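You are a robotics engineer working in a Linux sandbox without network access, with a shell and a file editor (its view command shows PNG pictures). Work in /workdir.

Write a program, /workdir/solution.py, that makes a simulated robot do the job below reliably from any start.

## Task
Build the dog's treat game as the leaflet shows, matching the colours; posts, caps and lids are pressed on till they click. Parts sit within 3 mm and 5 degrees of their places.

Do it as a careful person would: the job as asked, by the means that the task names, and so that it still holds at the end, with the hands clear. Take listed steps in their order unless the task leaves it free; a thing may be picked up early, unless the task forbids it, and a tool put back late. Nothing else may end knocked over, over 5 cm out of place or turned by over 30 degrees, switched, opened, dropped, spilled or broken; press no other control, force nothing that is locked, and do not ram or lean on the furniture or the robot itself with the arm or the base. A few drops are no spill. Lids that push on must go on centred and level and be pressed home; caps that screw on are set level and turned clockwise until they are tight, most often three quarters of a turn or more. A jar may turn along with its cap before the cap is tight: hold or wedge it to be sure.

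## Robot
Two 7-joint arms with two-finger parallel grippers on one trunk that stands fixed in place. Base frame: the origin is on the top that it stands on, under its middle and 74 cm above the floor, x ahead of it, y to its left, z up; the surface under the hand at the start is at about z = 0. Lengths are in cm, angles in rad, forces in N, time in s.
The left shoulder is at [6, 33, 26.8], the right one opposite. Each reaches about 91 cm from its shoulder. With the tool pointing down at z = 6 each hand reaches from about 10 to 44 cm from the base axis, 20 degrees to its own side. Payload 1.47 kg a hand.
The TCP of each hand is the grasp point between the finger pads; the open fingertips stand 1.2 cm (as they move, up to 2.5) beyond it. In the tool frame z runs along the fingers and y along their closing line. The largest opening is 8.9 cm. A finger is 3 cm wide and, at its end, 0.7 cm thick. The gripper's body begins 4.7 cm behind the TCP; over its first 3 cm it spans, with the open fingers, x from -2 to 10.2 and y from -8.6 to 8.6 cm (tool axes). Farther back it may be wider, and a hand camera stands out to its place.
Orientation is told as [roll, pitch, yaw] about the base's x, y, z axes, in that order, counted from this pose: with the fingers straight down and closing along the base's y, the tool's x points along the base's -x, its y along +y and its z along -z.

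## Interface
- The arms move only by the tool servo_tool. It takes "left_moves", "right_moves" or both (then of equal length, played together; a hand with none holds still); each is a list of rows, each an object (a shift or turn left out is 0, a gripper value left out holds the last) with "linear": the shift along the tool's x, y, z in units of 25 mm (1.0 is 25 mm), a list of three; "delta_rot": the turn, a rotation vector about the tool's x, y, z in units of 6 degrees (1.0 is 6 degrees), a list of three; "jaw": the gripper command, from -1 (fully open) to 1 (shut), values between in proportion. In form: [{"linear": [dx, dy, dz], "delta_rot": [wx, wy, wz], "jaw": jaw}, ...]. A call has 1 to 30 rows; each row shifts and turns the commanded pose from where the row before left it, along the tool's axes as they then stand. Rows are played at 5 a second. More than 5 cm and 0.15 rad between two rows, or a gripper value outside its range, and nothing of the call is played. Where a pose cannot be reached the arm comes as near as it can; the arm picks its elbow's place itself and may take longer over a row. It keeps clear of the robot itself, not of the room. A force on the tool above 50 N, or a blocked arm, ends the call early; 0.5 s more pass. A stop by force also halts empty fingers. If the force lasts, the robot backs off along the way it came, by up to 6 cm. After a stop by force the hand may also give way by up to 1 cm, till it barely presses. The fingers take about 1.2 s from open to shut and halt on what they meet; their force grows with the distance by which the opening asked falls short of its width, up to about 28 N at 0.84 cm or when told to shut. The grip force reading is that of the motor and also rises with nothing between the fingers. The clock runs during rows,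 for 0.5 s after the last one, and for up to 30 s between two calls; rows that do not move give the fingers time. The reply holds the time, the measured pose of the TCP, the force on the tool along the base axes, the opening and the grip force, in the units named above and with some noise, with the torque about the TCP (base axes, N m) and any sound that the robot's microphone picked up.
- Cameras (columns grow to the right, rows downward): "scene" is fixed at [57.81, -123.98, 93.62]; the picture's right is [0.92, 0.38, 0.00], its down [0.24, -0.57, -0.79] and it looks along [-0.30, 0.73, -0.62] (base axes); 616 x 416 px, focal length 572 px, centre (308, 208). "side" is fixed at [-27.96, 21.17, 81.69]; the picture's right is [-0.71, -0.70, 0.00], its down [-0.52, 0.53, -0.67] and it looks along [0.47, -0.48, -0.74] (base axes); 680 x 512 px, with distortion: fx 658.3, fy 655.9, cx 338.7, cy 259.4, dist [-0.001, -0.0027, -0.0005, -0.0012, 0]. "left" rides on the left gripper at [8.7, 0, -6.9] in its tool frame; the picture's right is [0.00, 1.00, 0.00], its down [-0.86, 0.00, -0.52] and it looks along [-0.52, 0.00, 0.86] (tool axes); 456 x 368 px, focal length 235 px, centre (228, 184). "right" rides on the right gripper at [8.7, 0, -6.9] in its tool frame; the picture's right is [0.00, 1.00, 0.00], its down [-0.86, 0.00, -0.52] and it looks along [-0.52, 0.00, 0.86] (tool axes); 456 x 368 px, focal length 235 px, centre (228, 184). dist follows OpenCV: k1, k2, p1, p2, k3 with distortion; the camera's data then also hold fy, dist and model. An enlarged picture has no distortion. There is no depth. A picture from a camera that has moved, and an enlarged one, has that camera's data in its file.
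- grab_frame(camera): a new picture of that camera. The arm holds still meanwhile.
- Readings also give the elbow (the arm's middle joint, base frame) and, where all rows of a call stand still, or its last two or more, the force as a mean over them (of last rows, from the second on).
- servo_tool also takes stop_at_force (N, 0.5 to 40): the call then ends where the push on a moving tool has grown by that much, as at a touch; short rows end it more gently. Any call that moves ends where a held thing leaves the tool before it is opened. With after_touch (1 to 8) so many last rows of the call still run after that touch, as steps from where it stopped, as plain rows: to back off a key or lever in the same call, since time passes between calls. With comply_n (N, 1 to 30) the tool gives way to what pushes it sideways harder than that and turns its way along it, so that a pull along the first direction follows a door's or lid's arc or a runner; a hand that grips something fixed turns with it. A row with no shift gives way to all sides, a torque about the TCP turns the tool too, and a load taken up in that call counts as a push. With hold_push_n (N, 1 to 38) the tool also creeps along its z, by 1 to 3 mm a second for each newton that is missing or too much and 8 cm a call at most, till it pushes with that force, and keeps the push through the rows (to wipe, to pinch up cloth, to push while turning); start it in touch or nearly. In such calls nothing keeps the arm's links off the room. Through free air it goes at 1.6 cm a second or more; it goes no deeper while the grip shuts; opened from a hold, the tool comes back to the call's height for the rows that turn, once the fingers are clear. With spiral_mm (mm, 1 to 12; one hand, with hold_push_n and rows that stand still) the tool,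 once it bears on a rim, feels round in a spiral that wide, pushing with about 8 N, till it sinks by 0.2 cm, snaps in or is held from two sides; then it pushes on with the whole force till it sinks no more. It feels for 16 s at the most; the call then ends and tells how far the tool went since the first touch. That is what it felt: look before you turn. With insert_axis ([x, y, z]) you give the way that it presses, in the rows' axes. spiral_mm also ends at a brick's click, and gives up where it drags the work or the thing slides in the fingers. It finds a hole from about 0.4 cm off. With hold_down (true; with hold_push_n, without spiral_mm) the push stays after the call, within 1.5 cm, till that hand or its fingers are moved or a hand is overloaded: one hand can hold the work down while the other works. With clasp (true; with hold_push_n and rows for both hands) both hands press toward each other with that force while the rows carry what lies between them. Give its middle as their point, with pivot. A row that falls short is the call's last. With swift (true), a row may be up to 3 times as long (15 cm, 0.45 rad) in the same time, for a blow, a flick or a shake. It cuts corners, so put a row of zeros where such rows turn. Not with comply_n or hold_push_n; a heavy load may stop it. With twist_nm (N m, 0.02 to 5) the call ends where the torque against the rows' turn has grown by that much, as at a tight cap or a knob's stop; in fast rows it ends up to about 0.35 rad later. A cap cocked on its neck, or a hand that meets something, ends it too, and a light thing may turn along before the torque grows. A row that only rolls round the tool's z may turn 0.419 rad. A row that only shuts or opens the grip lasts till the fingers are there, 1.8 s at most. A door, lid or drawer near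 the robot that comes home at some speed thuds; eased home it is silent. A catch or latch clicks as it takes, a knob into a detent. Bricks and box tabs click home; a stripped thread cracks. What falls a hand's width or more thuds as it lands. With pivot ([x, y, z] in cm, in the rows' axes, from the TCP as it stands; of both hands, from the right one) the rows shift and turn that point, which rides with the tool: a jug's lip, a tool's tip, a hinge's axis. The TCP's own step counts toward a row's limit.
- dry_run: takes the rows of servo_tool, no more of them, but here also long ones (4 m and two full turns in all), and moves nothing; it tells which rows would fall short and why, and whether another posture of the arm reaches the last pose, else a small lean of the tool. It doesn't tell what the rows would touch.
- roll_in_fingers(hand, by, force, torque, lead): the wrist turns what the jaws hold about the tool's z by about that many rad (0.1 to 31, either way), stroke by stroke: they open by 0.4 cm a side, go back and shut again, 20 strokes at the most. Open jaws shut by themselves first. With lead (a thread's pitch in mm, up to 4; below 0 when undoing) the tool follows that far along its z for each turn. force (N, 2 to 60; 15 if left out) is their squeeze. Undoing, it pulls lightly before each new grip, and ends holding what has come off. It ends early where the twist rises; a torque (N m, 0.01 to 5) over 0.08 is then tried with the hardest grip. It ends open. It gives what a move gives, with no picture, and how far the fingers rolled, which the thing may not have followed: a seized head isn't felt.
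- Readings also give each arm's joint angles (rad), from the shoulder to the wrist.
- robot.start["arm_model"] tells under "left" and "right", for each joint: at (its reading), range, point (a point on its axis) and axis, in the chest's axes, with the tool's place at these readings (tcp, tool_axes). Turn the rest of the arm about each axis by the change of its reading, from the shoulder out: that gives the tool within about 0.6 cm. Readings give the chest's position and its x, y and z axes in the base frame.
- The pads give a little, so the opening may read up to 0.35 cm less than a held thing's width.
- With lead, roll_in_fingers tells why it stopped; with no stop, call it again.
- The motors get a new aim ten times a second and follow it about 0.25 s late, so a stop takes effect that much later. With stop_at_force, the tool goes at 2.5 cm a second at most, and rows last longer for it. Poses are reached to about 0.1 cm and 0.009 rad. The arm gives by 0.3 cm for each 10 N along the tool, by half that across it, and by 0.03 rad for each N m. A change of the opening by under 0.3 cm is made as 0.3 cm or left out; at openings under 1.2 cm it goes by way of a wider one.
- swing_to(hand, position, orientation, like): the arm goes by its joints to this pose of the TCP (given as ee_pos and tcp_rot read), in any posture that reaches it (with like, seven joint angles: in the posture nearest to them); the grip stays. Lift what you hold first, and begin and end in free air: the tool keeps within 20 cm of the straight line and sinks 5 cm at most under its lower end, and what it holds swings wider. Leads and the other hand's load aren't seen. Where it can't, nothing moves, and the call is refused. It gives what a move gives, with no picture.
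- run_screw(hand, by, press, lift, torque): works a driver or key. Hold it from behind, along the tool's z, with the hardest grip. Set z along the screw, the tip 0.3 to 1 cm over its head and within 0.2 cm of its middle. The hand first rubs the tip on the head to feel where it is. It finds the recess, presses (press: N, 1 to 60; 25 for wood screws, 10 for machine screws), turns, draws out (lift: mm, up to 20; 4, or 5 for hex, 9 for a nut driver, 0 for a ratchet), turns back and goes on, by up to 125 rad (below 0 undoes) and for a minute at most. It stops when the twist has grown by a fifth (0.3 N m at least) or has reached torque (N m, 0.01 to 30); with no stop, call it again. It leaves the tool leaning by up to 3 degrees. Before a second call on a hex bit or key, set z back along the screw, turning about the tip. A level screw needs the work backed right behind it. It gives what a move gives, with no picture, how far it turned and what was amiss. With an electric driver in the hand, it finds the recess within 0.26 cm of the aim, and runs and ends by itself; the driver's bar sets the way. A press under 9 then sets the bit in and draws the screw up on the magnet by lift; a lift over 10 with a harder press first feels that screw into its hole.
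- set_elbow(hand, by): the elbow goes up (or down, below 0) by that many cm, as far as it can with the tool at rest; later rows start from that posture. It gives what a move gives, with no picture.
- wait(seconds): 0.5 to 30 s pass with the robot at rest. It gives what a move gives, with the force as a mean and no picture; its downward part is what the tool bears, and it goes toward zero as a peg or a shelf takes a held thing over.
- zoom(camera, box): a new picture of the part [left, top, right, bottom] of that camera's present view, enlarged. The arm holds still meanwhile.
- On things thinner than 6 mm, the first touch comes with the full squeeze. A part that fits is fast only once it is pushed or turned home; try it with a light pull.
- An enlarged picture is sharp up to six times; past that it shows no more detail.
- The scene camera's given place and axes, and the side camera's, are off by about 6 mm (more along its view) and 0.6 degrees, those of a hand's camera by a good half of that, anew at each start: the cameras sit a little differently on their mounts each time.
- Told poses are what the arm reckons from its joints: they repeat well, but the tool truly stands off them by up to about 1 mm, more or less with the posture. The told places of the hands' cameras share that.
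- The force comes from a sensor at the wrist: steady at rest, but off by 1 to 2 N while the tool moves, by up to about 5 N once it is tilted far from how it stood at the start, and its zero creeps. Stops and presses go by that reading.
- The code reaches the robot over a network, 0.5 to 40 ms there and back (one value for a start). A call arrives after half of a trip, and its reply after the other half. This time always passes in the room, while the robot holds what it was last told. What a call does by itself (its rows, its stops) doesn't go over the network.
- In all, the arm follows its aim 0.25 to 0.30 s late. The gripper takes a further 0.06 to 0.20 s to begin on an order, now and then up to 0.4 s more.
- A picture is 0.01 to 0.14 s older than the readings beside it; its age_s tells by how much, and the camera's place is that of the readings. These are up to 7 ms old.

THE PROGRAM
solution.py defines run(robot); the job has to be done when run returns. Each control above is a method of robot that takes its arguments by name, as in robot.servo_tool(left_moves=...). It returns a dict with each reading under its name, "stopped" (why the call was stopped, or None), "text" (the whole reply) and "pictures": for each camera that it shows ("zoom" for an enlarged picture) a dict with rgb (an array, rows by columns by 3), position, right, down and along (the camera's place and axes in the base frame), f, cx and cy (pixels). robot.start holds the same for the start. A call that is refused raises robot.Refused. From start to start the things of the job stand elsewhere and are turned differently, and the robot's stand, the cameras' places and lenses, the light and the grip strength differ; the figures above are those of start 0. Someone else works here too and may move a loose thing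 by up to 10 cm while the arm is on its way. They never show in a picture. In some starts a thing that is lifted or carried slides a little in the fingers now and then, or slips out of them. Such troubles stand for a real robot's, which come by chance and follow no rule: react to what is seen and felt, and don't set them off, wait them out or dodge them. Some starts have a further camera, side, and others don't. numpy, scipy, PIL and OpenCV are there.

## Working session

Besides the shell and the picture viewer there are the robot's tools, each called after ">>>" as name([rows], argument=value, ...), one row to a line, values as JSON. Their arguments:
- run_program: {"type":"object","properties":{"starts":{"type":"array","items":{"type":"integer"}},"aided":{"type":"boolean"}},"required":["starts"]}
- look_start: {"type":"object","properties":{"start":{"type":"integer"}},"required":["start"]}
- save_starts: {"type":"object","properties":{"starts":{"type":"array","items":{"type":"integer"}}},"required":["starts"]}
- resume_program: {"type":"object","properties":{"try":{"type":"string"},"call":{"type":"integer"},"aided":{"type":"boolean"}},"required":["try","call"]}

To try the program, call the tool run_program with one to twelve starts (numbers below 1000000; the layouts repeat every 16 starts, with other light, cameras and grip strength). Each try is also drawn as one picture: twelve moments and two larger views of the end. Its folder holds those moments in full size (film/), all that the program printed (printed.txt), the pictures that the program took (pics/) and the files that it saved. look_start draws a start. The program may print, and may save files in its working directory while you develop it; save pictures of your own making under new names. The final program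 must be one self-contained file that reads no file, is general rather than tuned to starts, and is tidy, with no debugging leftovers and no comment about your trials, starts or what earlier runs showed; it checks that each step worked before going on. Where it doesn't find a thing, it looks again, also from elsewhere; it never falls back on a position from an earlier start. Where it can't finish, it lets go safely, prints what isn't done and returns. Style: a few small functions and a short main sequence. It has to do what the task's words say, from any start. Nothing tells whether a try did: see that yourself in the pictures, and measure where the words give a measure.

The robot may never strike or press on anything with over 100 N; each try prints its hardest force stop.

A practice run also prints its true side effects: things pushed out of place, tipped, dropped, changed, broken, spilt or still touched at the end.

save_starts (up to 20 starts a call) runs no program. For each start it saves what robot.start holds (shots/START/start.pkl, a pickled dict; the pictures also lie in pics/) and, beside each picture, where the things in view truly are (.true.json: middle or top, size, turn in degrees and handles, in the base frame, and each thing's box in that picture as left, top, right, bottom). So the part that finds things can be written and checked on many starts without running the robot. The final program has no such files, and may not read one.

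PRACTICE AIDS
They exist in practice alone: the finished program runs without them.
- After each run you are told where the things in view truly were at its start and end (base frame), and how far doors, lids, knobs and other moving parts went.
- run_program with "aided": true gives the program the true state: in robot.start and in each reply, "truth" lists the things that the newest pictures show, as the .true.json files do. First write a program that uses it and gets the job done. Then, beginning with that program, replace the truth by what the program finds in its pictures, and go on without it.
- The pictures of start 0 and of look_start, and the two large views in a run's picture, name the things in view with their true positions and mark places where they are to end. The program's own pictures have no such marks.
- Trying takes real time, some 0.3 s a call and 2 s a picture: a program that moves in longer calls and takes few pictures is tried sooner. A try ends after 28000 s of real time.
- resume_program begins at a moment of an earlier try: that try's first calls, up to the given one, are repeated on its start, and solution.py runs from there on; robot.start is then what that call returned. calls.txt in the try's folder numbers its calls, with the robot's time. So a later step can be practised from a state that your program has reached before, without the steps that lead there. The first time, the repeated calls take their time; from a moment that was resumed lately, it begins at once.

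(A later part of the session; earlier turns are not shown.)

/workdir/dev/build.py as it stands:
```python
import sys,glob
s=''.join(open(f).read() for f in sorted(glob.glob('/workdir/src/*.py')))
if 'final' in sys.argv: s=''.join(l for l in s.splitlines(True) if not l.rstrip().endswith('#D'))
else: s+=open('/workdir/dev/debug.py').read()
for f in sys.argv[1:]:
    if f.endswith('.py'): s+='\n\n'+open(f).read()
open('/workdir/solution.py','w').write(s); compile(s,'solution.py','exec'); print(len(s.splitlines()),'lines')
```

```bash
cd /workdir && cat src/c_vision.py src/e_bench.py
```

```text
# ---------------------------------------------------------------- seeing

# Typical values of log(red / green) and log(blue / green).
COLOURS = {
    'grey': [(0, 0), (-0.07, 0.04), (0.04, -0.08), (-0.06, 0.2)],
    'table': [(-0.16, 0.09), (-0.24, 0.17)],
    'wood': [(0.14, -0.24), (0.21, -0.38), (0.28, -0.5)],
    'red': [(0.55, 0.02), (0.95, -0.1)],
    'orange': [(0.38, -0.33), (0.46, -0.62), (0.56, -0.95)],
    'yellow': [(0.11, -0.6), (0.16, -1.05)],
    'green': [(-0.45, -0.28), (-0.8, -0.52), (-0.3, -0.6)],
    'blue': [(-0.29, 0.38), (-0.58, 0.54)],
}


def camera_pose(picture):
    axes = np.array([picture['right'], picture['down'], picture['along']]).T
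    return pose(picture['position'], Rotation.from_matrix(axes).as_rotvec())


def sample(image, uv):
    uv = np.float32(uv)
    flat = uv.reshape(-1, uv.shape[-2], 2)
    values = [cv2.remap(image, flat[i:i + 30000], None, cv2.INTER_LINEAR) for i in range(0, len(flat), 30000)]
    return np.concatenate(values).reshape(uv.shape[:-1] + image.shape[2:])


class View:
    """A picture with its camera, and each pixel's colour by name."""

    def __init__(self, picture, arm=None):
        self.arm, self.told = arm, camera_pose(picture)
        self.f, self.centre = picture['f'], np.array([picture['cx'], picture['cy']]) - 0.5
        self.rgb = cv2.GaussianBlur(np.float32(picture['rgb']), (0, 0), 0.7)
        self.size = np.array(self.rgb.shape[1::-1])
        log = np.log(self.rgb + 6)
        a, b = log[..., 0] - log[..., 1], log[..., 2] - log[..., 1]
        table = np.hypot(a + 0.19, b - 0.12) < 0.13
        if table.mean() > 0.2:      # the table's known hue takes out the camera's colour cast
            a, b = a - np.median(a[table]) - 0.2, b - np.median(b[table]) + 0.12
        nearest = np.argmin([np.min([np.hypot(a - p, b - q) for p, q in typical], 0)
                             for typical in COLOURS.values()], 0)
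        self.maps = {name: np.float32(nearest == i) for i, name in enumerate(COLOURS)}
        self.maps['pale'] = np.log(self.rgb.min(2) + 10) / 0.3
        fingers = [moved(arm.pose, box(*ranges)) for ranges in finger_boxes(arm.gap + 0.2)] if arm else []
        self.fingers = [faces_of(corners) for corners in fingers]
        self.clear = np.ones(self.size[::-1], np.float32)   # 0 where the fingers hide the scene
        for corners in fingers and [*fingers, np.vstack(fingers[2::3])]:
            cv2.fillConvexPoly(self.clear, self.polygon(corners), 0)

    def camera(self):
        return self.told @ self.arm.mount_error if self.arm else self.told

    def project(self, points):
        q = moved(inv(self.camera()), points)
        return q[..., :2] / np.maximum(q[..., 2:], 0.5) * self.f + self.centre

    def shows(self, uv, margin=3):
        return ((uv > margin) & (uv < self.size - 1 - margin)).all(-1)

    def sees(self, thing):
        """The share of the thing that is in the picture and not behind the fingers."""
        return sample(self.clear, self.project(moved(thing.pose, thing.corners))).mean()

    def scale(self, point):
        """Pixels for each cm at that point."""
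        return self.f / norm(point - self.told[:3, 3])

    def polygon(self, points):
        return cv2.convexHull(np.int32(np.clip(self.project(points), -3e4, 3e4).round()))

    def paint(self, things):
        """For each pixel the number of the colour that these things should give it."""
        image, eye = np.zeros(self.size[::-1], np.uint8), self.told[:3, 3]
        for thing in sorted(things, key=lambda thing: (thing.name != 'board', -norm(thing.centre() - eye))):
            for piece in thing.pieces if thing.name != 'tube' else []:
                number = 0 if piece.hole else list(COLOURS).index(piece.colour)
                cv2.fillConvexPoly(image, self.polygon(moved(thing.pose, piece.corners)), number)
        return image

    def outline(self, thing, others):
        """Yields each piece's colour, the points of its outline that should show, and their outward normals."""
        painted = self.paint([thing, *others])
        solids = self.fingers + [other.hull() for other in others if norm(other.centre() - thing.centre()) < 30]
        for piece in [piece for piece in thing.pieces if (abs(thing.pose[2, 2]) > 0.7) in piece.shows]:
            uv = self.project(moved(thing.pose, piece.corners))
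            order = cv2.convexHull(np.float32(uv), returnPoints=False)[:, 0]
            uv, corners = uv[order], piece.corners[np.r_[order, order[0]]]
            length = np.r_[0, np.cumsum(norm(np.diff(corners, axis=0), axis=1))]
            along = np.arange(0.1, length[-1], max(0.2, length[-1] / 150))
            points = np.column_stack([np.interp(along, length, c) for c in corners.T])
            way = (np.roll(uv, -1, 0) - uv)[np.searchsorted(length, along) - 1]
            normals = way[:, ::-1] * (1, -1) / (norm(way, axis=1)[:, None] + 1e-9) * (-1 if piece.hole else 1)
            placed = moved(thing.pose, points)
            uv = self.project(placed)
            keep = self.shows(uv, 5)
            for faces in solids:
                keep &= ~hides(faces, self.camera()[:3, 3], placed)
            if piece.colour != 'pale':
                beside = np.int32((uv + 3 * normals)[keep].round())
                keep[keep] = painted[beside[:, 1], beside[:, 0]] != list(COLOURS).index(piece.colour)
            if keep.any():
                yield piece.colour, points[keep], normals[keep]

    def edges(self, uv, normals, colour, reach):
        """Where that colour ends along each normal, within reach pixels, and whether it does."""
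        steps = np.arange(-reach - 3, reach + 3.1, 0.5)
        rays = uv[:, None] + normals[:, None] * steps[:, None]
        values = sample(self.maps[colour], rays)
        drop = np.clip(values[:, :-6] - values[:, 6:], 0, None)
        best = np.argmax(np.minimum(drop, 1) * (1 - 0.5 * (steps[3:-3] / (reach + 2)) ** 2) + 0.01 * drop, 1)
        found = drop[np.arange(len(uv)), best] > (0.2 if colour == 'pale' else 0.45)
        rgb = sample(self.rgb, rays)
        contrast, at = norm(rgb[:, 2:] - rgb[:, :-2], axis=2) ** 3, steps[3:-3][best]
        for _ in range(2):
            weights = contrast * (abs(steps[1:-1] - at[:, None]) <= 1.6) + 1e-9
            at = weights @ steps[1:-1] / weights.sum(1)
        return uv + normals * at[:, None], found & self.shows(uv + normals * at[:, None])

    def evidence(self, colour, known, around):
        """For each pixel: 1 where it speaks for a further thing of that colour, -1 where against."""
        maps = self.maps
        if colour == 'pale':
            scale, pale = self.scale(around), maps['pale']
            usual = cv2.medianBlur(np.uint8(pale * 12), min(int(12 * scale), 250) | 1) / np.float32(12)
            white = np.uint8(pale > np.median(pale[self.clear > 0]) + 1.2)
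            _, labels, stats, _ = cv2.connectedComponentsWithStats(white)
            large = cv2.dilate(white * (stats[labels, cv2.CC_STAT_AREA] > 90 * scale ** 2), np.ones((5, 5)))
            paler = (pale - usual) * (maps['table'] + maps['grey']) * (1 - large)
            return np.clip(cv2.dilate(paler, np.ones((3, 3))) * 2 - 0.5, -0.5, 1) * self.clear
        votes = 1.2 * maps[colour] - 0.2 - 0.8 * (maps['table'] + (colour != 'wood') * maps['wood'])
        taken = np.uint8(self.paint(known) == list(COLOURS).index(colour))
        return votes * (cv2.dilate(taken, np.ones((5, 5))) == 0) * self.clear


# How far a thing may be off its expected pose: shifts along x, y and z, and turns about them.
ON_TABLE = (1, 1, 0.05, 0.003, 0.003, 0.3)
ROUGHLY = (1, 1, 0.3, 0.05, 0.05, 0.3)
ANYHOW = (1.5, 1.5, 1.5, 0.3, 0.3, 0.3)
SEATED = (0.1, 0.1, 0.1, 0.015, 0.015, 0.03)
IN_HAND = (0.5, 0.1, 0.3, 0.01, 0.1, 0.015)
ROLLS_IN_HAND = (0.5, 0.1, 0.3, 0.015, 0.1, 0.15)


def fit(thing, views, others, spread, reach=0.6, axes=np.eye(4), riders=(), camera_spread=()):
    """Moves the thing till its outline lies on the edges seen; returns the share of it that does.

    The riders move along and count as a part of it. With camera_spread the error in the mounting
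    of the views' camera is found too.
    """
    frame, spread = pose(thing.centre(), turn_of(axes)), np.r_[spread, camera_spread]
    start, x, share = inv(frame) @ thing.pose, np.zeros(len(spread)), 0.

    def misses(x):
        thing.pose = frame @ pose(x[:3], x[3:6]) @ start
        if camera_spread:
            views[0].arm.mount_error = pose(x[6:9], x[9:])
        return np.concatenate([((view.project(moved(member.pose, points)) - edges) * normals).sum(1)
                               for view, member, points, normals, edges in seen]) / scales

    def residuals(x):
        miss, soft = misses(x), np.maximum(reach / 5, 0.4 / scales)
        tamed = np.sign(miss) * soft * np.sqrt(np.log1p((miss / soft) ** 2))
        return np.r_[tamed / np.maximum(0.015, 0.3 / scales) * np.sqrt(30 / len(miss)), x / spread]

    for reach in (reach, reach / 2, 0.2, 0.1):
        seen, scales, wanted = [], [], 0
        for view, member in product(views, (thing, *riders)):
            scale = view.scale(member.centre())
            rest = [other for other in (thing, *others) if other is not member]
            for colour, points, normals in view.outline(member, rest):
                uv = view.project(moved(member.pose, points))
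                edges, found = view.edges(uv, normals, colour, max(2, round(reach * scale)))
                seen.append((view, member, points[found], normals[found], edges[found]))
                scales += [scale] * found.sum()
                wanted += len(points)
        if len(scales) < 12:
            return 0.
        scales = np.array(scales)
        x = least_squares(residuals, x, x_scale=spread, max_nfev=25, ftol=1e-4).x
        share = np.sum(abs(misses(x)) < np.maximum(0.06, 1.2 / scales)) / wanted
    return share


def probes(thing, rest):
    """Groups of points on the thing: the colour that should show, the points, and how to sum them up."""
    if thing.name == 'tube':
        wall = lathe((2.07, 10), n=14) if abs(rest[2, 2]) > 0.7 else box((-1.4, 0, 1.4), [0], (2, 4, 6, 8, 9.4))
        pins = box((-3.8, -2.9, -2.4, 2.4, 2.9, 3.8), [0], [6.5])
        return [('pale', points, np.mean) for points in (wall, lathe((1.5, 0.5), n=8), pins)]
    groups = []
    for piece in thing.pieces:
        middle = piece.corners.mean(0)
        corners = piece.corners[::max(1, len(piece.corners) // 12)] - middle
        if piece.colour == thing.colour:
            points = np.vstack([middle + corners * size for size in (0.85, 0.55, 0.2)])
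            groups += [(piece.colour, points, np.mean)] * (3 if thing.name == 'board' else 1)
        elif not piece.hole:
            groups.append((piece.colour, middle + lathe((1.2, 0), (1.9, 0), (2.6, 0), n=8), np.max))
    return groups


def search(thing, views, others, around, radius, rest=np.eye(4), heights=(0,), least=0.2):
    """Yields the likeliest poses of the thing lying like rest at one of these heights, best first."""
    groups = probes(thing, rest)
    votes = [{colour: view.evidence(colour, others, around) for colour in {group[0] for group in groups}}
             for view in views]
    line = np.arange(-radius, radius, 1.2 if thing.name == 'board' else 0.5)
    places = box(line + around[0], line + around[1], heights)
    for other in others:
        places = places[outside(other.hull(), places + (0, 0, 1)).max(1) > 0.8]

    def scores(places, T, groups):
        total, weight = 0., 0.6
        for view, vote in zip(views, votes):
            for colour, points, sum_up in groups:
                uv = view.project(places[:, None] + moved(T, points))
                total += sum_up(sample(vote[colour], uv), 1) / len(groups)
                weight += sample(view.clear, uv).mean(1) / len(groups)
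        return total / weight

    colour, points, _ = groups[0]
    if thing.name != 'tube' or abs(rest[2, 2]) < 0.7:
        points = points.mean(0) + (points - points.mean(0))[::2] * 0.4
    places = places[np.argsort(-scores(places, rest, [(colour, points, np.mean)]))[:500 * min(4, len(heights))]]
    symmetry = thing.kind.symmetry if abs(rest[2, 2]) > 0.7 else 1
    turns = [turn(z=yaw) @ rest for yaw in np.arange(0, 2 * np.pi / symmetry, np.pi / 18)] if symmetry else [rest]
    table = np.array([scores(places, T, groups) for T in turns])
    least = max(least, 0.7 * table.max())
    log('   search', thing, table.max())  #D
    for _ in range(3):
        i, j = np.unravel_index(np.argmax(table), table.shape)
        if table[i, j] > least:
            yield pose(places[j]) @ turns[i]
        table[:, norm(places - places[j], axis=1) < 5] = 0


def fit_best(thing, starts, views, *arguments, **options):
    """Fits the thing from each of these poses and keeps the best, or the first if that is nearly as good."""
    results = [(0., 0., thing.pose)]
    for i, thing.pose in enumerate(starts):
        share = fit(thing, views, *arguments, **options)
        share *= min(1, max(view.sees(thing) for view in views) / 0.6)
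        results.append((share * (1 if i else 1.1), share, thing.pose))
    _, share, thing.pose = max(results, key=lambda result: result[0])
    return share


def orient(part, views):
    """Of the poses with the same outline, gives the part the one whose slot or hollow is seen where it should be."""
    def score(T):
        total = 0.
        for view, (normal, *points) in product(views, marks(part.name)):
            ray = view.told[:3, 3] - moved(T, points[0][0])
            uv = view.project(moved(T, points))
            hollow, *beside = np.log(sample(view.rgb, uv).max(2) + 10)
            total += (max(0, T[:3, :3] @ normal @ ray / norm(ray) - 0.1) * sample(view.clear, uv).mean()
                      * (min(np.median(abs((hollow - beside).sum(0))), 0.3) - 0.08))
        return total

    flip = shift(z=part.height) @ turn(x=np.pi)
    poses = [part.pose @ T for T in (np.eye(4), turn(z=np.pi / 2), flip, flip @ turn(z=np.pi / 2))]
    log('orient', part, np.array([score(T) for T in poses]))  #D
    part.pose = max(poses[:4 if part.name == 'post' else 3], key=lambda T: score(T) + 0.007 * (T is poses[0]))


# ---------------------------------------------------------------- what stands where

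CLASH = 40.     # the cost of a pose in which the hand would touch another thing


class Bench:
    """The arms, the kit as last seen, and the pictures that show which space is free."""

    def __init__(self, robot):
        self.robot = robot
        self.arms = [Arm(robot, side) for side in ('left', 'right')]
        self.arm = self.arms[0]     # the one in use
        self.board, self.parts = Thing('board', 'wood'), parts_in_order()
        self.overviews = []

    def others(self, thing):
        return [other for other in (self.board, *self.parts) if other is not thing and other.pose is not None]

    def seat(self, part):
        return self.board.pose @ part.place

    def in_place(self, part, shift_limit, turn_limit):
        errors = [inv(T) @ part.pose @ shift(*part.middle) for T in alike(part, self.seat(part))]
        error = min(errors, key=lambda T: norm(turn_of(T)))
        log('error', part, error[:3, 3] - part.middle, np.degrees(turn_of(error)))  #D
        return (norm(error[:3, 3] - part.middle) < shift_limit
                and norm(turn_of(error)[:3 if part.kind.symmetry else 2]) < turn_limit)

    def use(self, arm):
        for other in self.arms:
            if other is not arm and not other.parked:
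                self.arm = other
                other.park(self.board.centre())
        self.arm = arm
        return arm

    def overview(self, point, aside=0.):
        """A picture of that spot from high above, from so far to the side."""
        def cost(arm):
            distance = arm.polar(pose(point))[0]
            return 0.2 * abs(distance - 36) + max(0, distance - 58) + 8 * arm.parked

        arm = self.use(min(self.arms, key=cost))
        distance, bearing = arm.polar(pose(point))[:2]
        radius, lean = (np.interp(distance, (15, 30, 52, 72), v) for v in ((33, 37, 44, 60), (-0.1, 0.05, 0.45, 0.5)))
        azimuth = arm.clear_of_trunk(bearing, abs(aside) / (radius + 6)) + aside / (radius + 6)
        sideways = distance * np.sin(bearing - azimuth) / 80
        arm.travel(arm.from_polar(radius, azimuth, 36, 0, sideways, -lean), 36, within=np.inf)
        return arm.look()

    def close_ups(self, points):
        """Enlarged pictures of these points from two sides."""
        return [self.arm.zoom(view, points) for view in (self.overview(points.mean(0), aside) for aside in (-17, 17))]

    def fit_board(self, views, spread=ON_TABLE, **options):
        """Finds the board anew near where it was, with the posts and caps that are fast on it."""
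        board = self.board
        board.pose = before = pose((*board.pose[:2, 3], 0), (0, 0, heading_of(board.pose[:, 0])))
        riders = [part for part in self.parts if part.clicked and part.name != 'lid']
        share = fit(board, views, self.others(board), spread, riders=riders, **options)
        log_fit(self, board, views, share)  #D
        if share < 0.55:
            board.pose = before
        return share >= 0.55

    def look_at_board(self):
        view = self.overview(self.board.centre())
        if not self.fit_board([view], spread=ROUGHLY, reach=2):
            self.board.pose = next(search(self.board, [view], [], self.board.centre(), 25), self.board.pose)
            if not self.fit_board([view], spread=ROUGHLY, reach=2):
                raise Trouble('the board was not made out')
        return view

    def calibrate(self, arm):
        """Finds how the hand's camera sits on its mount, from pictures of the board."""
        arm.grip(0)
        views = []
        for x, twist in ((-8, -1.5), (8, -1.5), (0, 0), (8, 1.5), (-8, 1.5)):
            spot = self.board.pose @ shift(x, 2, BOARD_TOP)
            radius, azimuth = arm.polar(spot)[:2]
            arm.travel(arm.from_polar(min(radius, 62), azimuth, 21, twist), 21 if views else 32, within=np.inf)
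            views.append(arm.look())
            views.append(arm.zoom(views[-1], moved(spot, square(5, 0))))
        if not self.fit_board(views, spread=(1, 1, 0.01, 0.001, 0.001, 0.1), reach=1.2,
                              camera_spread=(0.4, 0.4, 0.4, 0.01, 0.01, 0.01)):
            arm.mount_error = np.eye(4)
            raise Trouble('the board is not where it was')
        arm.calibrated = True
        log('mount', arm.mount_error[:3, 3], np.degrees(turn_of(arm.mount_error)))  #D

    def find(self, part, views, around, radius):
        """Looks for a loose part where it was, or standing near by; it keeps its old pose if it is not seen."""
        before, others = part.pose, self.others(part)
        starts = [] if before is None else [before]
        starts += [T @ turn(z=yaw) for T in search(part, views, others, around, radius)
                   for yaw in ((0, 0.5, -0.5) if part.name == 'post' else (0,))]
        views = [view for view in views if view.arm.calibrated] or views
        share = fit_best(part, starts, views, others, ON_TABLE)
        log('find', part, share, None if part.pose is None else part.centre())  #D
        if share < 0.45:
            part.pose = before
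        return share >= 0.45

    def unseen(self, points):
        """Which of these points no overview showed to be free."""
        return sum(sample(view.free, view.project(points)) for view in self.overviews) < 0.5

    def in_the_way(self, points, part):
        """Yields the other things near these points, each with the room that is left."""
        for other in self.others(part):
            near = points[norm(points - other.centre(), axis=1) < norm(other.corners - other.middle, axis=1).max() + 3]
            if len(near):
                yield other, outside(other.hull(), near).max(1).min()

    def crowding(self, arm, T, gap, part):
        """A cost for how near the hand and wrist come to other things, and to space that was not seen to be free."""
        points = np.vstack([moved(T, hand_points(gap)), moved(arm.wrist(T), WRIST_POINTS)])
        if points[:, 2].min() < 0.1:
            return np.inf
        cost = sum(2 * max(0, 1.5 - room) ** 2 + CLASH * (room < 0.2) for _, room in self.in_the_way(points, part))
        points = points[::3]
        unknown = self.unseen(points) & self.unseen(points * (1, 1, 0)) & (points[:, 2] < 30)
        return cost + min(CLASH, 3 * unknown.sum())


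def find_board(bench):
    """Looks out from both hands and from the fixed cameras, turning further till the board shows."""
    robot, board, views = bench.robot, bench.board, []
    for arm in bench.arms:
        arm.rise(34)
        arm.grip(0)
    for azimuth in (0, 0.6, -0.4):
        for bench.arm in bench.arms:
            bench.arm.travel(bench.arm.from_polar(33, azimuth * bench.arm.sign, 45, 0, 0, -0.54), 42)
            bench.arm.raise_elbow()
            views.append(bench.arm.look())
        views += [View(robot.grab_frame(camera=name)['pictures'][name])
                  for name in ('scene', 'side') if name in robot.start['pictures']]
        board.pose = next(search(board, views, [], np.array([35, 0, 0]), 75, least=0.35), None)
        if board.pose is not None:
            return views
    raise Trouble('the board was not found')


def survey(bench):
    """Finds the board and the parts round it."""
    views = find_board(bench)
    views += [bench.overview(moved(bench.board.pose, (x, -4, 0))) for x in (28, -28)]
    views.append(bench.look_at_board())
    bench.calibrate(bench.arm)
    for part in bench.parts:
        bench.find(part, [view for view in views if view.arm], bench.board.centre(), 60)
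    for view in views:
        table = cv2.morphologyEx(view.maps['table'], cv2.MORPH_OPEN, np.ones((5, 5)))
        view.free = np.maximum(table, cv2.dilate(np.float32(view.paint(bench.others(None)) > 0), np.ones((7, 7))))
    bench.overviews = views


def examine(bench, part, view):
    """Makes out from two more sides how the part lies that was glimpsed in this view."""
    views = [view] + bench.close_ups(part.centre() + square(norm(part.corners - part.middle, axis=1).max() + 3, -3, 3))
    others, starts = bench.others(part), [part.pose]
    for rest in part.rests():
        starts += list(search(part, views, others, part.centre(), 6, rest, np.arange(0, 15, 0.9)))[:1]
    starts += [T @ turn(x=lean) for T in starts[1:] for lean in (0.35, -0.35) if part.name != 'tube']
    fit_best(part, starts, views, others, ANYHOW, reach=1.2)
    share = fit(part, views, others, ANYHOW)
    orient(part, views[1:])
    log_fit(bench, part, views, share, part.pose)  #D
    part.settle(0.12)
    return share > 0.45


def locate(bench, part):
    """Looks for a part that may lie anywhere and anyhow: first where it was, then round the board."""
    bench.arm.grip(0)
    bench.look_at_board()
    part.rest_on(None)
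    last = bench.seat(part) if part.pose is None else part.pose
    ring = moved(bench.board.pose, np.vstack([(0, 0, 0), lathe((28, 0), n=6), lathe((50, 0), n=8)]))
    ring = ring[~bench.unseen(ring)]
    for spot in [last[:3, 3] * (1, 1, 0), *sorted(ring, key=lambda spot: norm(spot - last[:3, 3]))]:
        view, others = bench.overview(spot), bench.others(part)
        starts = [T for rest in part.rests() for T in search(part, [view], others, spot, 35, rest, (0, BOARD_TOP, 14))]
        if (fit_best(part, [bench.seat(part), *starts], [view], others, ON_TABLE) > 0.3
                and examine(bench, part, view)):
            break
    else:
        part.pose = last
        raise Trouble('it was not found')
    if bench.in_place(part, *((2, np.inf) if part.clicked else (0.5, 0.1))):
        part.rest_on(bench.board)
    else:
        part.clicked = False
```

```bash
cd /workdir && cat dev/x5.py; cat dev/x3.py; cat dev/debug.py; cat dev/s2.py; cat dev/t4.py; ls; ls runs 2>/dev/null | tail -20
```

```text
# practice only: goes on from a stored trouble
import pickle,glob,re
def run(robot):
    r=robot.wait(seconds=0.5); t=robot.start['time_s']; best=None
    for f in glob.glob('/workdir/runs/0*/log.txt'):
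        for n,tt in re.findall(r'TROUBLE (\d+) t=([\d.]+)',open(f).read()):
            p=f.replace('log.txt',f'trouble{n}.pkl')
            if abs(float(tt)-t)<1.0:
                d=pickle.load(open(p,'rb')); e=sum(norm(a['pose'][:3,3]-r[a['side']+'_ee_pos']) for a in d['arms'])
                if best is None or e<best[0]: best=(e,p,d)
    e,p,d=best; log('resumed',p,e)
    robot.start=dict(r,pictures={}); b=Bench(robot); b.board.pose=d['board']
    for q,(T,base,c) in zip(b.parts,d['parts']):
        q.base=b.board if base else None; q.clicked=c; q.done=base
        if T is not None: q.pose=T
    for a,s in zip(b.arms,d['arms']): a.mount_error,a.calibrated,a.parked=s['mount_error'],s['calibrated'],s['parked']
    b.arm=min(b.arms,key=lambda a:a.parked)
    for v in d['views']:
        x=object.__new__(View); vars(x).update(v); x.arm={'left':b.arms[0],'right':b.arms[1],None:None}[v['side']]
        x.free=np.float32(np.unpackbits(v['free'])[:np.prod(v['size'])].reshape(v['size'][::-1])); b.overviews.append(x)
    part=b.parts[d['part']]; part.done=False
    withdraw(b)
    try: locate(b,part)
    except Trouble as t: print(t)
    print('RESULT',part,persist(b,build_in,part))
# practice only: opens the fingers in mid-carry
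CHANCE=0.4
_carry=carry; _done=set(); _rng=[None]
def carry(bench,part,goal):
    if _rng[0] is None: _rng[0]=np.random.default_rng(int(abs(bench.robot.start['pictures']['scene']['position'][0])*1000)+SEED)
    rng=_rng[0]; arm=bench.arm
    if id(part) not in _done:
        _done.add(id(part))
        if rng.random()<CHANCE:
            poses=arm.arc(arm.pose,goal,17+norm(moved(arm.held,part.corners),axis=1).max())
            rows=rows_along([arm.pose,*poses],3.5,0.13)
            n=int(rng.integers(0,len(rows))); rows=(rows+[{}]*3)[:n+2]; rows[n]=dict(rows[n],jaw=float(1-2*(arm.gap+1.5)/8.9))
            arm.load=None; arm.play(rows); arm.call('wait',seconds=0.5); arm.grip(0)
            log('DROP',part,n,arm.pose[:3,3]); part.pose=pose(arm.pose[:3,3]*(1,1,0))
            raise Trouble('test drop')
    _carry(bench,part,goal)
SEED=1


# ---- debugging
np.set_printoptions(precision=2,suppress=True,linewidth=200)
_L={'n':0,'t':0,'truth':[],'pic':0}
def log(*a):
    with open('log.txt','a') as f: f.write(' '.join(f'{x:.2f}' if isinstance(x,(float,np.floating)) else str(x) for x in a)+'\n')
def log_reply(arm,r):
    _L['t']=r['time_s']; _L['truth']=r.get('truth') or _L['truth']
    extra=[l for l in r['text'].split('\n') if not l.startswith(('left','right','chest','time_s','truth','stopped')) and l.strip()]
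    h=arm.side
    with open('moves.txt','a') as f: f.write(f"t={r['time_s']} {h} p={r[h+'_ee_pos']} F={r[h+'_force']} gap={r[h+'_finger_gap']} q={r[h+'_joint angles']} el={r[h+'_elbow']} {(r['stopped'] or '')[:200]} {extra}\n")
    if (r['stopped'] and 'as much as was asked' not in r['stopped']) or any('heard' in e for e in extra): log('   !',f"t={r['time_s']}",(r['stopped'] or '')[:110],[e[:80] for e in extra if 'heard' in e])
def log_fit(bench,thing,views,share,*Ts):
    _L['pic']+=1
    log(f"fit#{_L['pic']} t={_L['t']}",thing,share,thing.centre(),np.degrees(heading_of(thing.pose[:,0])),*[f"{T[:3,3]}{np.degrees(turn_of(T if T[2,2]>0 else turn(x=np.pi)@T))}" for T in Ts])
    if thing.name!='board' and _L['truth'] and len(views)==3:
        t=min(_L['truth'],key=lambda t:norm(thing.centre()-t['centre'])); log('    truth',t['name'],thing.centre()-t['centre'],t['tilt'],round(np.degrees(np.arccos(np.clip(thing.pose[2,2],-1,1)))))
    v=views[-1]; im=np.clip(v.rgb,0,255).astype(np.uint8)[...,::-1].copy()
    for c,P,n in v.outline(thing,bench.others(thing)):
        for u in v.project(moved(thing.pose,P)): cv2.circle(im,tuple(int(k) for k in np.round(u)),1,(255,0,255),-1)
    cv2.imwrite(f"fit{_L['pic']:03d}.jpg",im)
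def log_trouble(bench,part,trouble):
    import pickle
    _L['n']+=1
    log('TROUBLE',_L['n'],f"t={_L['t']}",part,trouble)
    def vw(v): return dict(told=v.told,f=v.f,centre=v.centre,size=v.size,free=np.packbits(v.free>0.5),side=v.arm and v.arm.side)
    pickle.dump(dict(board=bench.board.pose,parts=[(p.pose,bool(p.base),p.clicked) for p in bench.parts],part=part and bench.parts.index(part),truth=_L['truth'],
        arms=[{k:v for k,v in vars(a).items() if k not in ('robot','load')} for a in bench.arms],views=[vw(v) for v in bench.overviews]),open(f"trouble{_L['n']}.pkl",'wb'))
import sys,re,glob
for d in sorted(glob.glob(f'runs/{sys.argv[1]}_start*')):
    L=open(d+'/log.txt').read().split('\n'); cur=None; out=[]
    for i,l in enumerate(L):
        if l.startswith('TROUBLE'):
            w='D' if 'test drop' in l else 'S' if 'slipped' in l else 'F' if 'force on' in l else 'B' if 'blocked' in l else 'N' if 'no hand' in l else 'short' if 'fell short' in l else 'x'
            name=re.search(r't=[\d.]+ (\w+ (?:post|cap|lid|cup)|tube|None)',l).group(1)
            if name!=cur: out.append('\n   '+name+':'); cur=name
            out.append(w)
        elif cur and l.startswith('    truth'): out.append('@'+l.split()[-1]+('b' if float(re.search(r'\[\s*\S+\s+\S+\s+(\S+?)\s*\]',L[i-1]).group(1))>3.2 and l.split()[-1]!='0' else ''))
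        elif cur and l.startswith('last look'):
            p=[x for x in L[i-3:i] if x.startswith('plan')]
            if p: m=re.search(r'(left|right) (\S+) (True|False)',p[-1]); out.append(f"{m.group(1)[0]}{float(m.group(2))+10:.0f}{m.group(3)[0]}")
        elif cur and l.startswith('BLOCKER'): out.append('BLK')
        elif l.startswith('=====') and cur and cur not in l: cur=None
    print(d[-7:],*out)
exec(open('/workdir/dev/lib.py').read())
def log(*a):
    global last; last=a
class R:
    class Refused(Exception): pass
Arm.read=lambda s,r:None; Arm.reaches=lambda s,p:True; Arm.arc=lambda *a:[]; Arm.park=lambda s,c:setattr(s,'parked',True)
R.start=None
class Free:
    free=np.ones((3,3),np.float32)
    def project(s,p): return np.ones((len(p),2))
for s in map(int,sys.argv[1:]):
    t0=time.time(); b=Bench(R); b.overviews=[Free()]; b.arms[0].parked=True
    f=sorted(glob.glob(f'runs/*_start{s}/trouble1.pkl'))
    if f: b.overviews=load_bench(f[-1])[0].overviews
    for a in b.arms: a.pose=np.eye(4); a.beyond=[]
    tr=truth(s)
    def P(q): return pose([*q['centre'][:2],0],(0,0,np.radians(q['yaw'])))
    b.board.pose=P([t for t in tr if 'board' in t['name']][0])
    for p in b.parts:
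        q=[t for t in tr if t['name'].replace('post cap','cap').replace('treat ','')==str(p)][0]; tr.remove(q); p.pose=P(q)
    out=[]
    for p in b.parts:
        try:
            pl=plan_move(b,p,False); pl.arm.parked=False
            if last[3]>2.5 or pl.arm.side=='left' or pl.move!='build': out.append(f"{p.name}{p.colour[0]}/{pl.arm.side[0]}:{last[3]:.0f}{pl.move if pl.move!='build' else ''}(t{np.arccos(min(1,-pl.grasp[2,2])):.2f},w{last[6][3]:.1f})")
        except Trouble as t: out.append(f'{p}:FAIL')
        p.base=b.board; p.pose=b.seat(p)
    print(s,'*' if f else '',*out,f'{time.time()-t0:.0f}s')
dev
pics
runs
shots
solution.py
src
src_old
src_v1
src_v2
src_v3
src_v4
start0
020_start54
020_start55
020_start58
020_start60
020_start61
020_start62
021_start51
022_start51
023_start55
024_start67
024_start68
024_start69
024_start71
024_start72
024_start73
024_start74
024_start77
025_start71
026_start68
027_start69
```

```bash
cd /workdir && python3 dev/build.py dev/x5.py && (timeout 550 python3 dev/t4.py 0 1 2 3 4 5 6 7 > /tmp/t4a.txt 2>&1 & timeout 550 python3 dev/t4.py 8 9 10 11 12 13 14 15 > /tmp/t4b.txt 2>&1; wait; cat /tmp/t4a.txt /tmp/t4b.txt)
```

```text
1449 lines
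0  cupg/r:6(t0.52,w1.6) cupg/r:6(t0.15,w-0.5) 11s
1  cupg/r:3(t0.00,w2.4) 6s
2 * tubep/r:4(t0.30,w1.1) cupg/r:4(t0.00,w2.1) cupg/r:5(t0.00,w-2.4) 9s
3 * postr/l:5(t0.00,w0.7) posty/l:6(t0.45,w0.8) postb/l:0(t0.00,w0.9) tubep/l:0(t0.00,w0.7) tubep/l:6(t0.45,w0.9) capr/l:3(t0.00,w0.7) capy/l:7(t0.45,w0.8) capb/l:3(t0.00,w0.9) lido/l:4(t0.15,w0.7) lido/l:26stand(t0.60,w0.0) cupg/l:1(t0.00,w1.5) cupg/l:2(t0.00,w1.6) cupg/l:2(t0.00,w1.6) 5s
4  cupg/r:8(t0.60,w-1.5) cupg/r:4(t0.30,w-1.2) 10s
5  cupg/r:3(t0.00,w-0.8) 5s
6  tubep/r:3(t0.30,w1.2) 6s
7 * cupg/r:4(t0.30,w1.2) cupg/r:11(t0.90,w-1.7) 9s
8  cupg/r:3(t0.00,w2.5) 6s
9 * cupg/r:3(t0.00,w-2.4) 7s
10 * cupg/r:6(t0.52,w1.5) cupg/r:7(t0.52,w-1.4) 12s
11  5s
12 * tubep/r:5(t0.00,w1.5) cupg/r:6(t0.45,w-1.7) cupg/r:6(t0.45,w1.8) 11s
13 * cupg/r:4(t0.30,w1.4) cupg/r:8(t0.75,w-1.5) 11s
14 * cupg/r:6(t0.52,w1.4) cupg/r:8(t0.52,w-1.3) 11s
15  cupg/r:4(t0.00,w2.4) 6s
```

>>> resume_program(try="024_start69", call=287, aided=true)

```text
start 69: the program ran to its end; ended at 744 s after 172 calls; force stops 0; side effects: none; picture: runs/028_start69/film.png
truly, at the start (base frame, cm): treat game board middle [30.7, -23.3, 1.4], turned -89.0 degrees; green cup middle [39.6, -44.7, 2.3], turned 98.0 degrees; green cup middle [34.6, -53.0, 2.3], turned 56.0 degrees; green cup middle [40.6, -65.6, 2.3], turned 67.0 degrees; treat tube middle [17.8, -47.4, 5.0], turned -114.0 degrees; treat tube middle [19.7, -61.0, 5.0], turned -101.0 degrees; red post middle [12.6, 11.3, 6.0], turned -113.0 degrees; red post cap middle [20.8, 10.8, 1.0], turned -98.0 degrees; yellow post middle [12.6, -8.6, 6.0], turned -94.0 degrees; yellow post cap middle [27.0, 5.3, 1.0], turned -87.0 degrees; blue post middle [20.7, 0.9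, 6.0], turned -84.0 degrees; blue post cap middle [26.1, -4.2, 1.0], turned -101.0 degrees; orange lid middle [33.3, -3.5, 0.8], turned 112.0 degrees; orange lid middle [29.7, 13.5, 0.8], turned 120.0 degrees; leaflet middle [59.9, -30.1, 13.3], turned -81.0 degrees
truly, at the end (base frame, cm): treat game board middle [30.8, -23.3, 1.4], turned -89.0 degrees; green cup middle [39.6, -44.7, 2.3], turned 98.0 degrees; green cup middle [34.6, -53.0, 2.3], turned 56.0 degrees; green cup middle [40.6, -65.6, 2.3], turned 67.0 degrees; treat tube middle [17.8, -47.4, 5.0], turned -114.0 degrees; treat tube middle [19.7, -61.0, 5.0], turned -101.0 degrees; red post middle [34.6, -13.6, 6.9], turned -89.0 degrees; red post cap middle [20.8, 10.8, 1.0], turned -98.0 degrees; yellow post middle [34.8, -23.2, 6.9], turned -89.0 degrees; yellow post cap middle [27.0, 5.3, 1.0], turned -87.0 degrees; blue post middle [35.0, -32.8, 6.9], turned 91.0 degrees; blue post cap middle [26.1, -4.2, 1.0], turned -101.0 degrees; orange lid middle [33.3, -3.5, 0.8], turned 112.0 degrees; orange lid middle [29.7, 13.5, 0.8], turned 120.0 degrees; leaflet middle [60.2, -30.1, 13.3], turned -82.0 degrees
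blue post: it slipped out of the fingers
RESULT blue post True
```

>>> resume_program(try="024_start77", call=276, aided=true)

```text
start 77: the program ran to its end; ended at 856 s after 281 calls; force stops 0; side effects: none; picture: runs/029_start77/film.png
truly, at the start (base frame, cm): treat game board middle [25.8, -22.1, 1.4], turned -92.0 degrees; green cup middle [36.1, -43.4, 2.3], turned 86.0 degrees; green cup middle [31.0, -56.7, 2.3], turned 86.0 degrees; green cup middle [30.9, -68.8, 2.3], turned 93.0 degrees; treat tube middle [19.6, -45.2, 5.0], turned -87.0 degrees; treat tube middle [22.0, -57.2, 5.0], turned -82.0 degrees; red post middle [8.4, 6.3, 6.0], turned -56.0 degrees; red post cap middle [17.0, 7.8, 1.0], turned -98.0 degrees; yellow post middle [9.1, -7.3, 6.0], turned -124.0 degrees; yellow post cap middle [20.1, -3.2, 1.0], turned -94.0 degrees; blue post middle [8.5, -15.0, 6.0], turned -67.0 degrees; blue post cap middle [29.9, 1.0, 1.0], turned -88.0 degrees; orange lid middle [41.3, 2.3, 0.8], turned 72.0 degrees; orange lid middle [40.3, 10.6, 0.8], turned 64.0 degrees; leaflet middle [55.0, -24.7, 13.3], turned -81.0 degrees
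truly, at the end (base frame, cm): treat game board middle [25.9, -22.0, 1.4], turned -91.0 degrees; green cup middle [36.1, -43.4, 2.3], turned 86.0 degrees; green cup middle [31.0, -56.7, 2.3], turned 86.0 degrees; green cup middle [30.9, -68.8, 2.3], turned 93.0 degrees; treat tube middle [29.8, -27.0, 9.1], turned 89.0 degrees; treat tube middle [30.0, -17.2, 9.1], turned 89.0 degrees; red post middle [30.1, -12.5, 6.9], turned -91.0 degrees; red post cap middle [30.1, -12.5, 12.8], turned -92.0 degrees; yellow post middle [29.9, -22.1, 6.9], turned 89.0 degrees; yellow post cap middle [29.9, -22.1, 12.7], turned -92.0 degrees; blue post middle [29.6, -31.7, 6.9], turned -92.0 degrees; blue post cap middle [29.9, 1.0, 1.0], turned -88.0 degrees; orange lid middle [41.3, 2.3, 0.8], turned 72.0 degrees; orange lid middle [40.3, 10.6, 0.8], turned 64.0 degrees; leaflet middle [55.0, -24.7, 13.3], turned -81.0 degrees
yellow cap: no hand can move it
yellow cap: no hand can move it
yellow cap: it slipped out of the fingers
yellow cap: it slipped out of the fingers
RESULT yellow cap True
```

>>> resume_program(try="024_start74", call=801, aided=true)

```text
start 74: the program ran to its end; ended at 2282 s after 602 calls; force stops 0; side effects: none; picture: runs/030_start74/film.png
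truly, at the start (base frame, cm): treat game board middle [23.7, -23.0, 1.4], turned -81.0 degrees; green cup middle [29.2, -43.3, 2.3], turned 101.0 degrees; green cup middle [35.5, -56.5, 2.3], turned 71.0 degrees; green cup middle [30.6, -66.9, 2.3], turned 81.0 degrees; treat tube middle [18.5, -46.7, 5.0], turned -70.0 degrees; treat tube middle [21.7, -64.3, 5.0], turned -118.0 degrees; red post middle [17.4, 15.8, 6.0], turned -114.0 degrees; red post cap middle [15.8, 6.2, 1.0], turned -51.0 degrees; yellow post middle [8.7, 2.8, 6.0], turned -57.0 degrees; yellow post cap middle [24.3, 4.5, 1.0], turned -85.0 degrees; blue post middle [12.5, -3.2, 6.0], turned -115.0 degrees; blue post cap middle [20.0, -1.6, 1.0], turned -84.0 degrees; orange lid middle [43.5, -0.8, 0.8], turned 98.0 degrees; orange lid middle [26.5, 14.3, 0.8], turned 107.0 degrees; leaflet middle [62.0, -23.5, 13.3], turned -98.0 degrees
truly, at the end (base frame, cm): treat game board middle [31.9, -16.5, 1.4], turned -90.0 degrees; green cup middle [27.6, -16.7, 4.2], turned 82.0 degrees; green cup middle [27.5, -7.1, 4.2], turned -109.0 degrees; green cup middle [30.6, -66.9, 2.3], turned 81.0 degrees; treat tube middle [35.9, -21.4, 9.1], turned 91.0 degrees; treat tube middle [35.8, -11.6, 9.1], turned 90.0 degrees; red post middle [35.8, -6.9, 6.9], turned -89.0 degrees; red post cap middle [35.8, -6.9, 12.7], turned -89.0 degrees; yellow post middle [35.9, -16.5, 6.9], turned 90.0 degrees; yellow post cap middle [35.9, -16.5, 12.7], turned -90.0 degrees; blue post middle [36.0, -26.1, 6.9], turned 90.0 degrees; blue post cap middle [36.0, -26.1, 12.7], turned 90.0 degrees; orange lid middle [35.9, -21.4, 13.8], turned 11.0 degrees; orange lid middle [35.8, -11.6, 13.8], turned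 137.0 degrees; leaflet middle [62.0, -23.5, 13.3], turned -98.0 degrees
green cup: it is not where it was
green cup: it is not where it was
green cup: the left hand fell short of its aim
green cup: it is not where it was
green cup: it is not where it was
green cup: the fingers closed to 3.1 cm
green cup: the board was not made out
RESULT green cup True
```

>>> resume_program(try="024_start67", call=1246, aided=true)

```text
start 67: the program crashed; ended at 1833 s after 1 calls; force stops 0; side effects: none; picture: runs/031_start67/film.png
truly, at the start (base frame, cm): treat game board middle [45.2, -0.8, 1.4], turned -178.0 degrees; green cup middle [22.8, -10.5, 2.3], turned 19.0 degrees; green cup middle [20.9, -0.6, 2.3], turned 19.0 degrees; green cup middle [5.1, 9.0, 2.3], turned -20.0 degrees; treat tube middle [22.2, 13.1, 5.0], turned 158.0 degrees; treat tube middle [12.1, 20.8, 5.0], turned 178.0 degrees; red post middle [69.6, 23.4, 6.0], turned -176.0 degrees; red post cap middle [71.7, 12.4, 1.0], turned -146.0 degrees; yellow post middle [79.2, 10.2, 6.0], turned 150.0 degrees; yellow post cap middle [79.0, 3.6, 1.0], turned 159.0 degrees; blue post middle [61.4, 17.6, 6.0], turned 154.0 degrees; blue post cap middle [65.3, 5.8, 1.0], turned 179.0 degrees; orange lid middle [69.0, -0.8, 0.8], turned -6.0 degrees; orange lid middle [79.7, -6.1, 0.8], turned -12.0 degrees; leaflet middle [55.3, -25.9, 13.3], turned -167.0 degrees
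truly, at the end (base frame, cm): treat game board middle [45.5, -0.6, 1.4], turned -178.0 degrees; green cup middle [55.1, 4.0, 4.2], turned -133.0 degrees; green cup middle [19.9, -7.8, 1.8], turned -118.0 degrees; green cup middle [0.6, 8.3, 1.8], turned 85.0 degrees; treat tube middle [50.4, -4.6, 9.1], turned -178.0 degrees; treat tube middle [40.8, -4.8, 9.1], turned -178.0 degrees; red post middle [55.2, -4.4, 6.9], turned -178.0 degrees; red post cap middle [55.2, -4.4, 12.7], turned -178.0 degrees; yellow post middle [45.6, -4.6, 6.9], turned -178.0 degrees; yellow post cap middle [45.6, -4.6, 12.7], turned -178.0 degrees; blue post middle [36.0, -4.9, 6.9], turned -178.0 degrees; blue post cap middle [36.0, -4.9, 12.7], turned -179.0 degrees; orange lid middle [50.4, -4.6, 13.8], turned 12.0 degrees; orange lid middle [40.8, -4.8, 13.8], turned 82.0 degrees; leaflet middle [55.3, -25.9, 13.3], turned -166.0 degrees
Traceback (most recent call last):
  File "solution.py", line 1435, in run
    e,p,d=best; log('resumed',p,e)
    ^^^^^
TypeError: cannot unpack non-iterable NoneType object
```

>>> resume_program(try="024_start68", call=1088, aided=true)

```text
start 68: the program ran to its end; ended at 2098 s after 230 calls; force stops 0; side effects: red post was dropped, not set down; yellow post was dropped, not set down; treat tube1 was dropped, not set down; picture: runs/032_start68/film.png
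truly, at the start (base frame, cm): treat game board middle [25.8, -26.7, 1.4], turned -81.0 degrees; green cup middle [37.3, -48.9, 2.3], turned 88.0 degrees; green cup middle [29.9, -55.5, 2.3], turned 114.0 degrees; green cup middle [24.7, -64.4, 2.3], turned 61.0 degrees; treat tube middle [17.4, -49.6, 5.0], turned -98.0 degrees; treat tube middle [14.2, -62.4, 5.0], turned -99.0 degrees; red post middle [12.4, 8.0, 6.0], turned -100.0 degrees; red post cap middle [17.8, 0.6, 1.0], turned -62.0 degrees; yellow post middle [10.2, -5.2, 6.0], turned -94.0 degrees; yellow post cap middle [16.3, -6.3, 1.0], turned -71.0 degrees; blue post middle [10.3, -10.4, 6.0], turned -86.0 degrees; blue post cap middle [34.3, -6.1, 1.0], turned -54.0 degrees; orange lid middle [27.3, 5.4, 0.8], turned 71.0 degrees; orange lid middle [39.3, 1.0, 0.8], turned 81.0 degrees; leaflet middle [57.6, -24.0, 13.3], turned -82.0 degrees
truly, at the end (base frame, cm): treat game board middle [25.7, -26.0, 1.4], turned -81.0 degrees; green cup middle [37.6, -49.0, 2.3], turned 91.0 degrees; green cup middle [29.9, -55.6, 2.3], turned 114.0 degrees; green cup middle [24.7, -64.4, 2.3], turned 61.0 degrees; treat tube middle [30.4, -30.1, 9.1], turned -81.0 degrees; treat tube middle [28.9, -20.6, 9.1], turned -81.0 degrees; red post middle [28.1, -15.9, 6.9], turned -81.0 degrees; red post cap middle [28.1, -15.9, 12.7], turned -81.0 degrees; yellow post middle [29.6, -25.3, 6.9], turned -81.0 degrees; yellow post cap middle [29.6, -25.3, 12.7], turned -81.0 degrees; blue post middle [31.2, -34.8, 6.9], turned 99.0 degrees; blue post cap middle [31.2, -34.8, 12.7], turned -171.0 degrees; orange lid middle [28.9, -20.6, 13.8], turned 120.0 degrees; orange lid middle [30.4, -30.1, 13.8], turned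 -177.0 degrees; leaflet middle [57.6, -24.0, 13.3], turned -82.0 degrees
orange lid: the left hand fell short of its aim
RESULT orange lid True
```

```bash
cd /workdir && ls runs | tail -8 && grep -n -E "TROUBLE|^plan|slid|board|!" runs/030_start74/log.txt | cut -c1-200 | head -120
```

```text
025_start71
026_start68
027_start69
028_start69
029_start77
030_start74
031_start67
032_start68
2:fit#1 t=1265.6 board 0.90 [ 23.55 -23.06   1.47] -81.11
14:plan green cup right 54.29 push [17.42  0.91  6.01 -2.08 -0.52  0.29] [15.26  0.49  6.01 -1.67 -0.6   0.06]
15:slid [-0.99  2.84  0.12]
16:fit#3 t=1314.0 board 0.88 [ 23.59 -23.15   1.46] -81.09
27:plan green cup left 52.33 push [53.88 -1.38  6.23  0.2   0.06 -0.29] [60.76 -1.35  6.23  0.18  0.05 -0.3 ]
28:slid [-1.23  3.2   0.01]
29:fit#5 t=1370.5 board 0.89 [ 23.75 -23.18   1.51] -80.74
50:plan green cup left 58.37 push [54.51 -1.36  6.01  0.18  0.11 -0.59] [61.41 -1.33  6.01  0.16  0.09 -0.59]
51:slid [-1.58  3.92  0.01]
52:fit#8 t=1445.9 board 0.90 [ 23.75 -23.35   1.48] -80.55
63:plan green cup right 70.13 push [17.17  0.82  6.01 -2.   -0.55  0.25] [15.61  0.4   6.01 -1.58 -0.6   0.01]
64:slid [-1.5  3.9  0.2]
65:fit#10 t=1504.0 board 0.92 [ 23.68 -23.43   1.48] -80.59
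80:plan green cup left 12.83 build [59.42 -1.36  6.58 -0.11 -0.02 -0.15] [58.51 -1.34  7.89 -2.33  0.14 -0.13]
83:TROUBLE 1 t=1546.1 green cup it is not where it was
84:fit#12 t=1560.0 board 0.90 [ 23.78 -23.32   1.51] -80.56
101:plan green cup left 16.33 build [59.59 -1.36  6.54 -0.21  0.09 -0.77] [57.71 -1.35  7.91  0.47  0.39 -0.79]
104:TROUBLE 2 t=1591.7 green cup it is not where it was
105:fit#14 t=1604.6 board 0.90 [ 23.76 -23.29   1.52] -80.53
117:plan green cup left 72.32 push [55.5  -1.35  6.01  0.17  0.1  -0.59] [62.4  -1.33  6.01  0.15  0.09 -0.59]
118:slid [-1.83  4.64  0.22]
119:fit#16 t=1653.8 board 0.92 [ 23.77 -23.38   1.48] -80.52
130:plan green cup right 84.16 push [17.15  0.82  6.01 -2.   -0.55  0.25] [15.62  0.4   6.01 -1.58 -0.6   0.  ]
131:slid [-1.34  3.85  0.32]
132:fit#18 t=1711.1 board 0.90 [ 23.68 -23.47   1.46] -80.53
143:plan green cup right 77.38 push [17.21  0.88  6.23 -2.06 -0.26  0.14] [15.21  0.47  6.23 -1.64 -0.3   0.02]
144:slid [-0.96  2.38  0.2 ]
145:fit#20 t=1762.3 board 0.91 [ 23.93 -23.93   1.46] -79.56
165:plan green cup left 80.95 push [54.2  -1.36  6.23  0.18  0.05 -0.3 ] [61.1  -1.34  6.23  0.16  0.05 -0.3 ]
166:slid [-0.69  1.6   0.03]
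167:fit#23 t=1835.7 board 0.83 [ 24.38 -24.95   1.55] -77.14
168:TROUBLE 3 t=1838.9 green cup the left hand fell short of its aim
169:fit#24 t=1849.8 board 0.07 [ 28.47 -25.41   1.79] -71.96
170:   search board 0.54
171:fit#25 t=1849.8 board 0.92 [ 29.72 -14.75   1.45] -91.48
183:plan green cup right 2.77 build [25.68  0.7   8.5   1.99  0.   -0.  ] [26.73  0.76  7.66  1.7   0.    0.  ]
188:plan green cup right -7.11 build [26.26  0.71  8.52  2.12 -0.    0.  ] [26.73  0.76  7.66  1.7   0.    0.  ]
191:TROUBLE 4 t=1894.1 green cup it is not where it was
192:fit#28 t=1909.6 board 0.91 [ 29.63 -14.77   1.48] -91.69
204:plan green cup right 2.69 build [25.7   0.71  8.68  1.81 -0.15 -0.04] [26.65  0.77  7.86  1.56 -0.15  0.  ]
207:TROUBLE 5 t=1937.1 green cup it is not where it was
208:fit#30 t=1950.7 board 0.91 [ 29.63 -14.75   1.47] -91.63
220:plan green cup right 2.91 build [25.33  0.74  7.92  1.61 -0.   -0.  ] [26.52  0.77  7.95 -1.2  -0.26 -0.1 ]
225:plan green cup right -5.63 build [26.04  0.74  7.92  1.61  0.   -0.  ] [26.53  0.77  7.95 -1.2  -0.26 -0.1 ]
227:TROUBLE 6 t=1986.5 green cup the fingers closed to 3.1 cm
228:fit#33 t=2002.5 board 0.91 [ 29.65 -14.75   1.49] -91.63
241:plan green cup left 43.35 push [56.63 -1.27  5.93  2.45  0.19  0.23] [51.45 -1.18  5.93  2.36  0.21  0.21]
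242:slid [-0.28 -0.25  0.1 ]
243:fit#35 t=2060.7 board 0.22 [ 30.35 -14.59   1.11] -91.50
244:   search board 0.51
245:fit#36 t=2060.7 board 0.25 [ 28.86 -11.53   1.84] -82.17
246:TROUBLE 7 t=2060.7 green cup the board was not made out
247:fit#37 t=2069.0 board 0.93 [ 31.57 -12.31   1.53] -98.10
261:plan green cup left 42.70 push [44.04 -1.11  6.01  1.11  0.54 -0.27] [50.4  -1.17  6.01  1.17  0.55 -0.23]
262:slid [0.03 3.75 0.02]
263:fit#39 t=2116.9 board 0.94 [ 31.83 -14.01   1.54] -94.21
275:plan green cup left 47.06 push [46.12 -1.09  5.93 -0.48 -0.14 -0.27] [52.43 -1.15  5.93 -0.42 -0.12 -0.27]
276:slid [-0.06  0.03  0.03]
277:fit#41 t=2164.3 board 0.93 [ 31.89 -16.54   1.5 ] -89.47
288:plan green cup left 25.71 stand [56.05 -1.17  5.72 -2.56  0.29 -0.43] [36.   -0.6   3.4  -1.3  -1.01 -0.28]
295:plan green cup left 16.09 stand [56.06 -1.17  5.62 -2.57  0.28 -0.44] [36.   -0.6   3.4   1.3   1.01 -0.28]
299:plan green cup left 6.06 stand [36.43 -0.56  4.32  1.26 -0.   -0.  ] [36.   -0.6   2.79  1.3   0.83 -0.23]
304:plan green cup left -7.70 build [35.67 -0.65  5.69  1.53  0.    0.  ] [54.08 -1.16  7.71 -1.32 -0.    0.  ]
308:fit#46 t=2264.0 board 0.94 [ 31.91 -16.56   1.5 ] -89.42
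309:fit#47 t=2264.0 board 0.00 [ 31.91 -16.56   1.5 ] -89.41
314:fit#48 t=2278.9 board 0.92 [ 31.9  -16.57   1.49] -89.44
```

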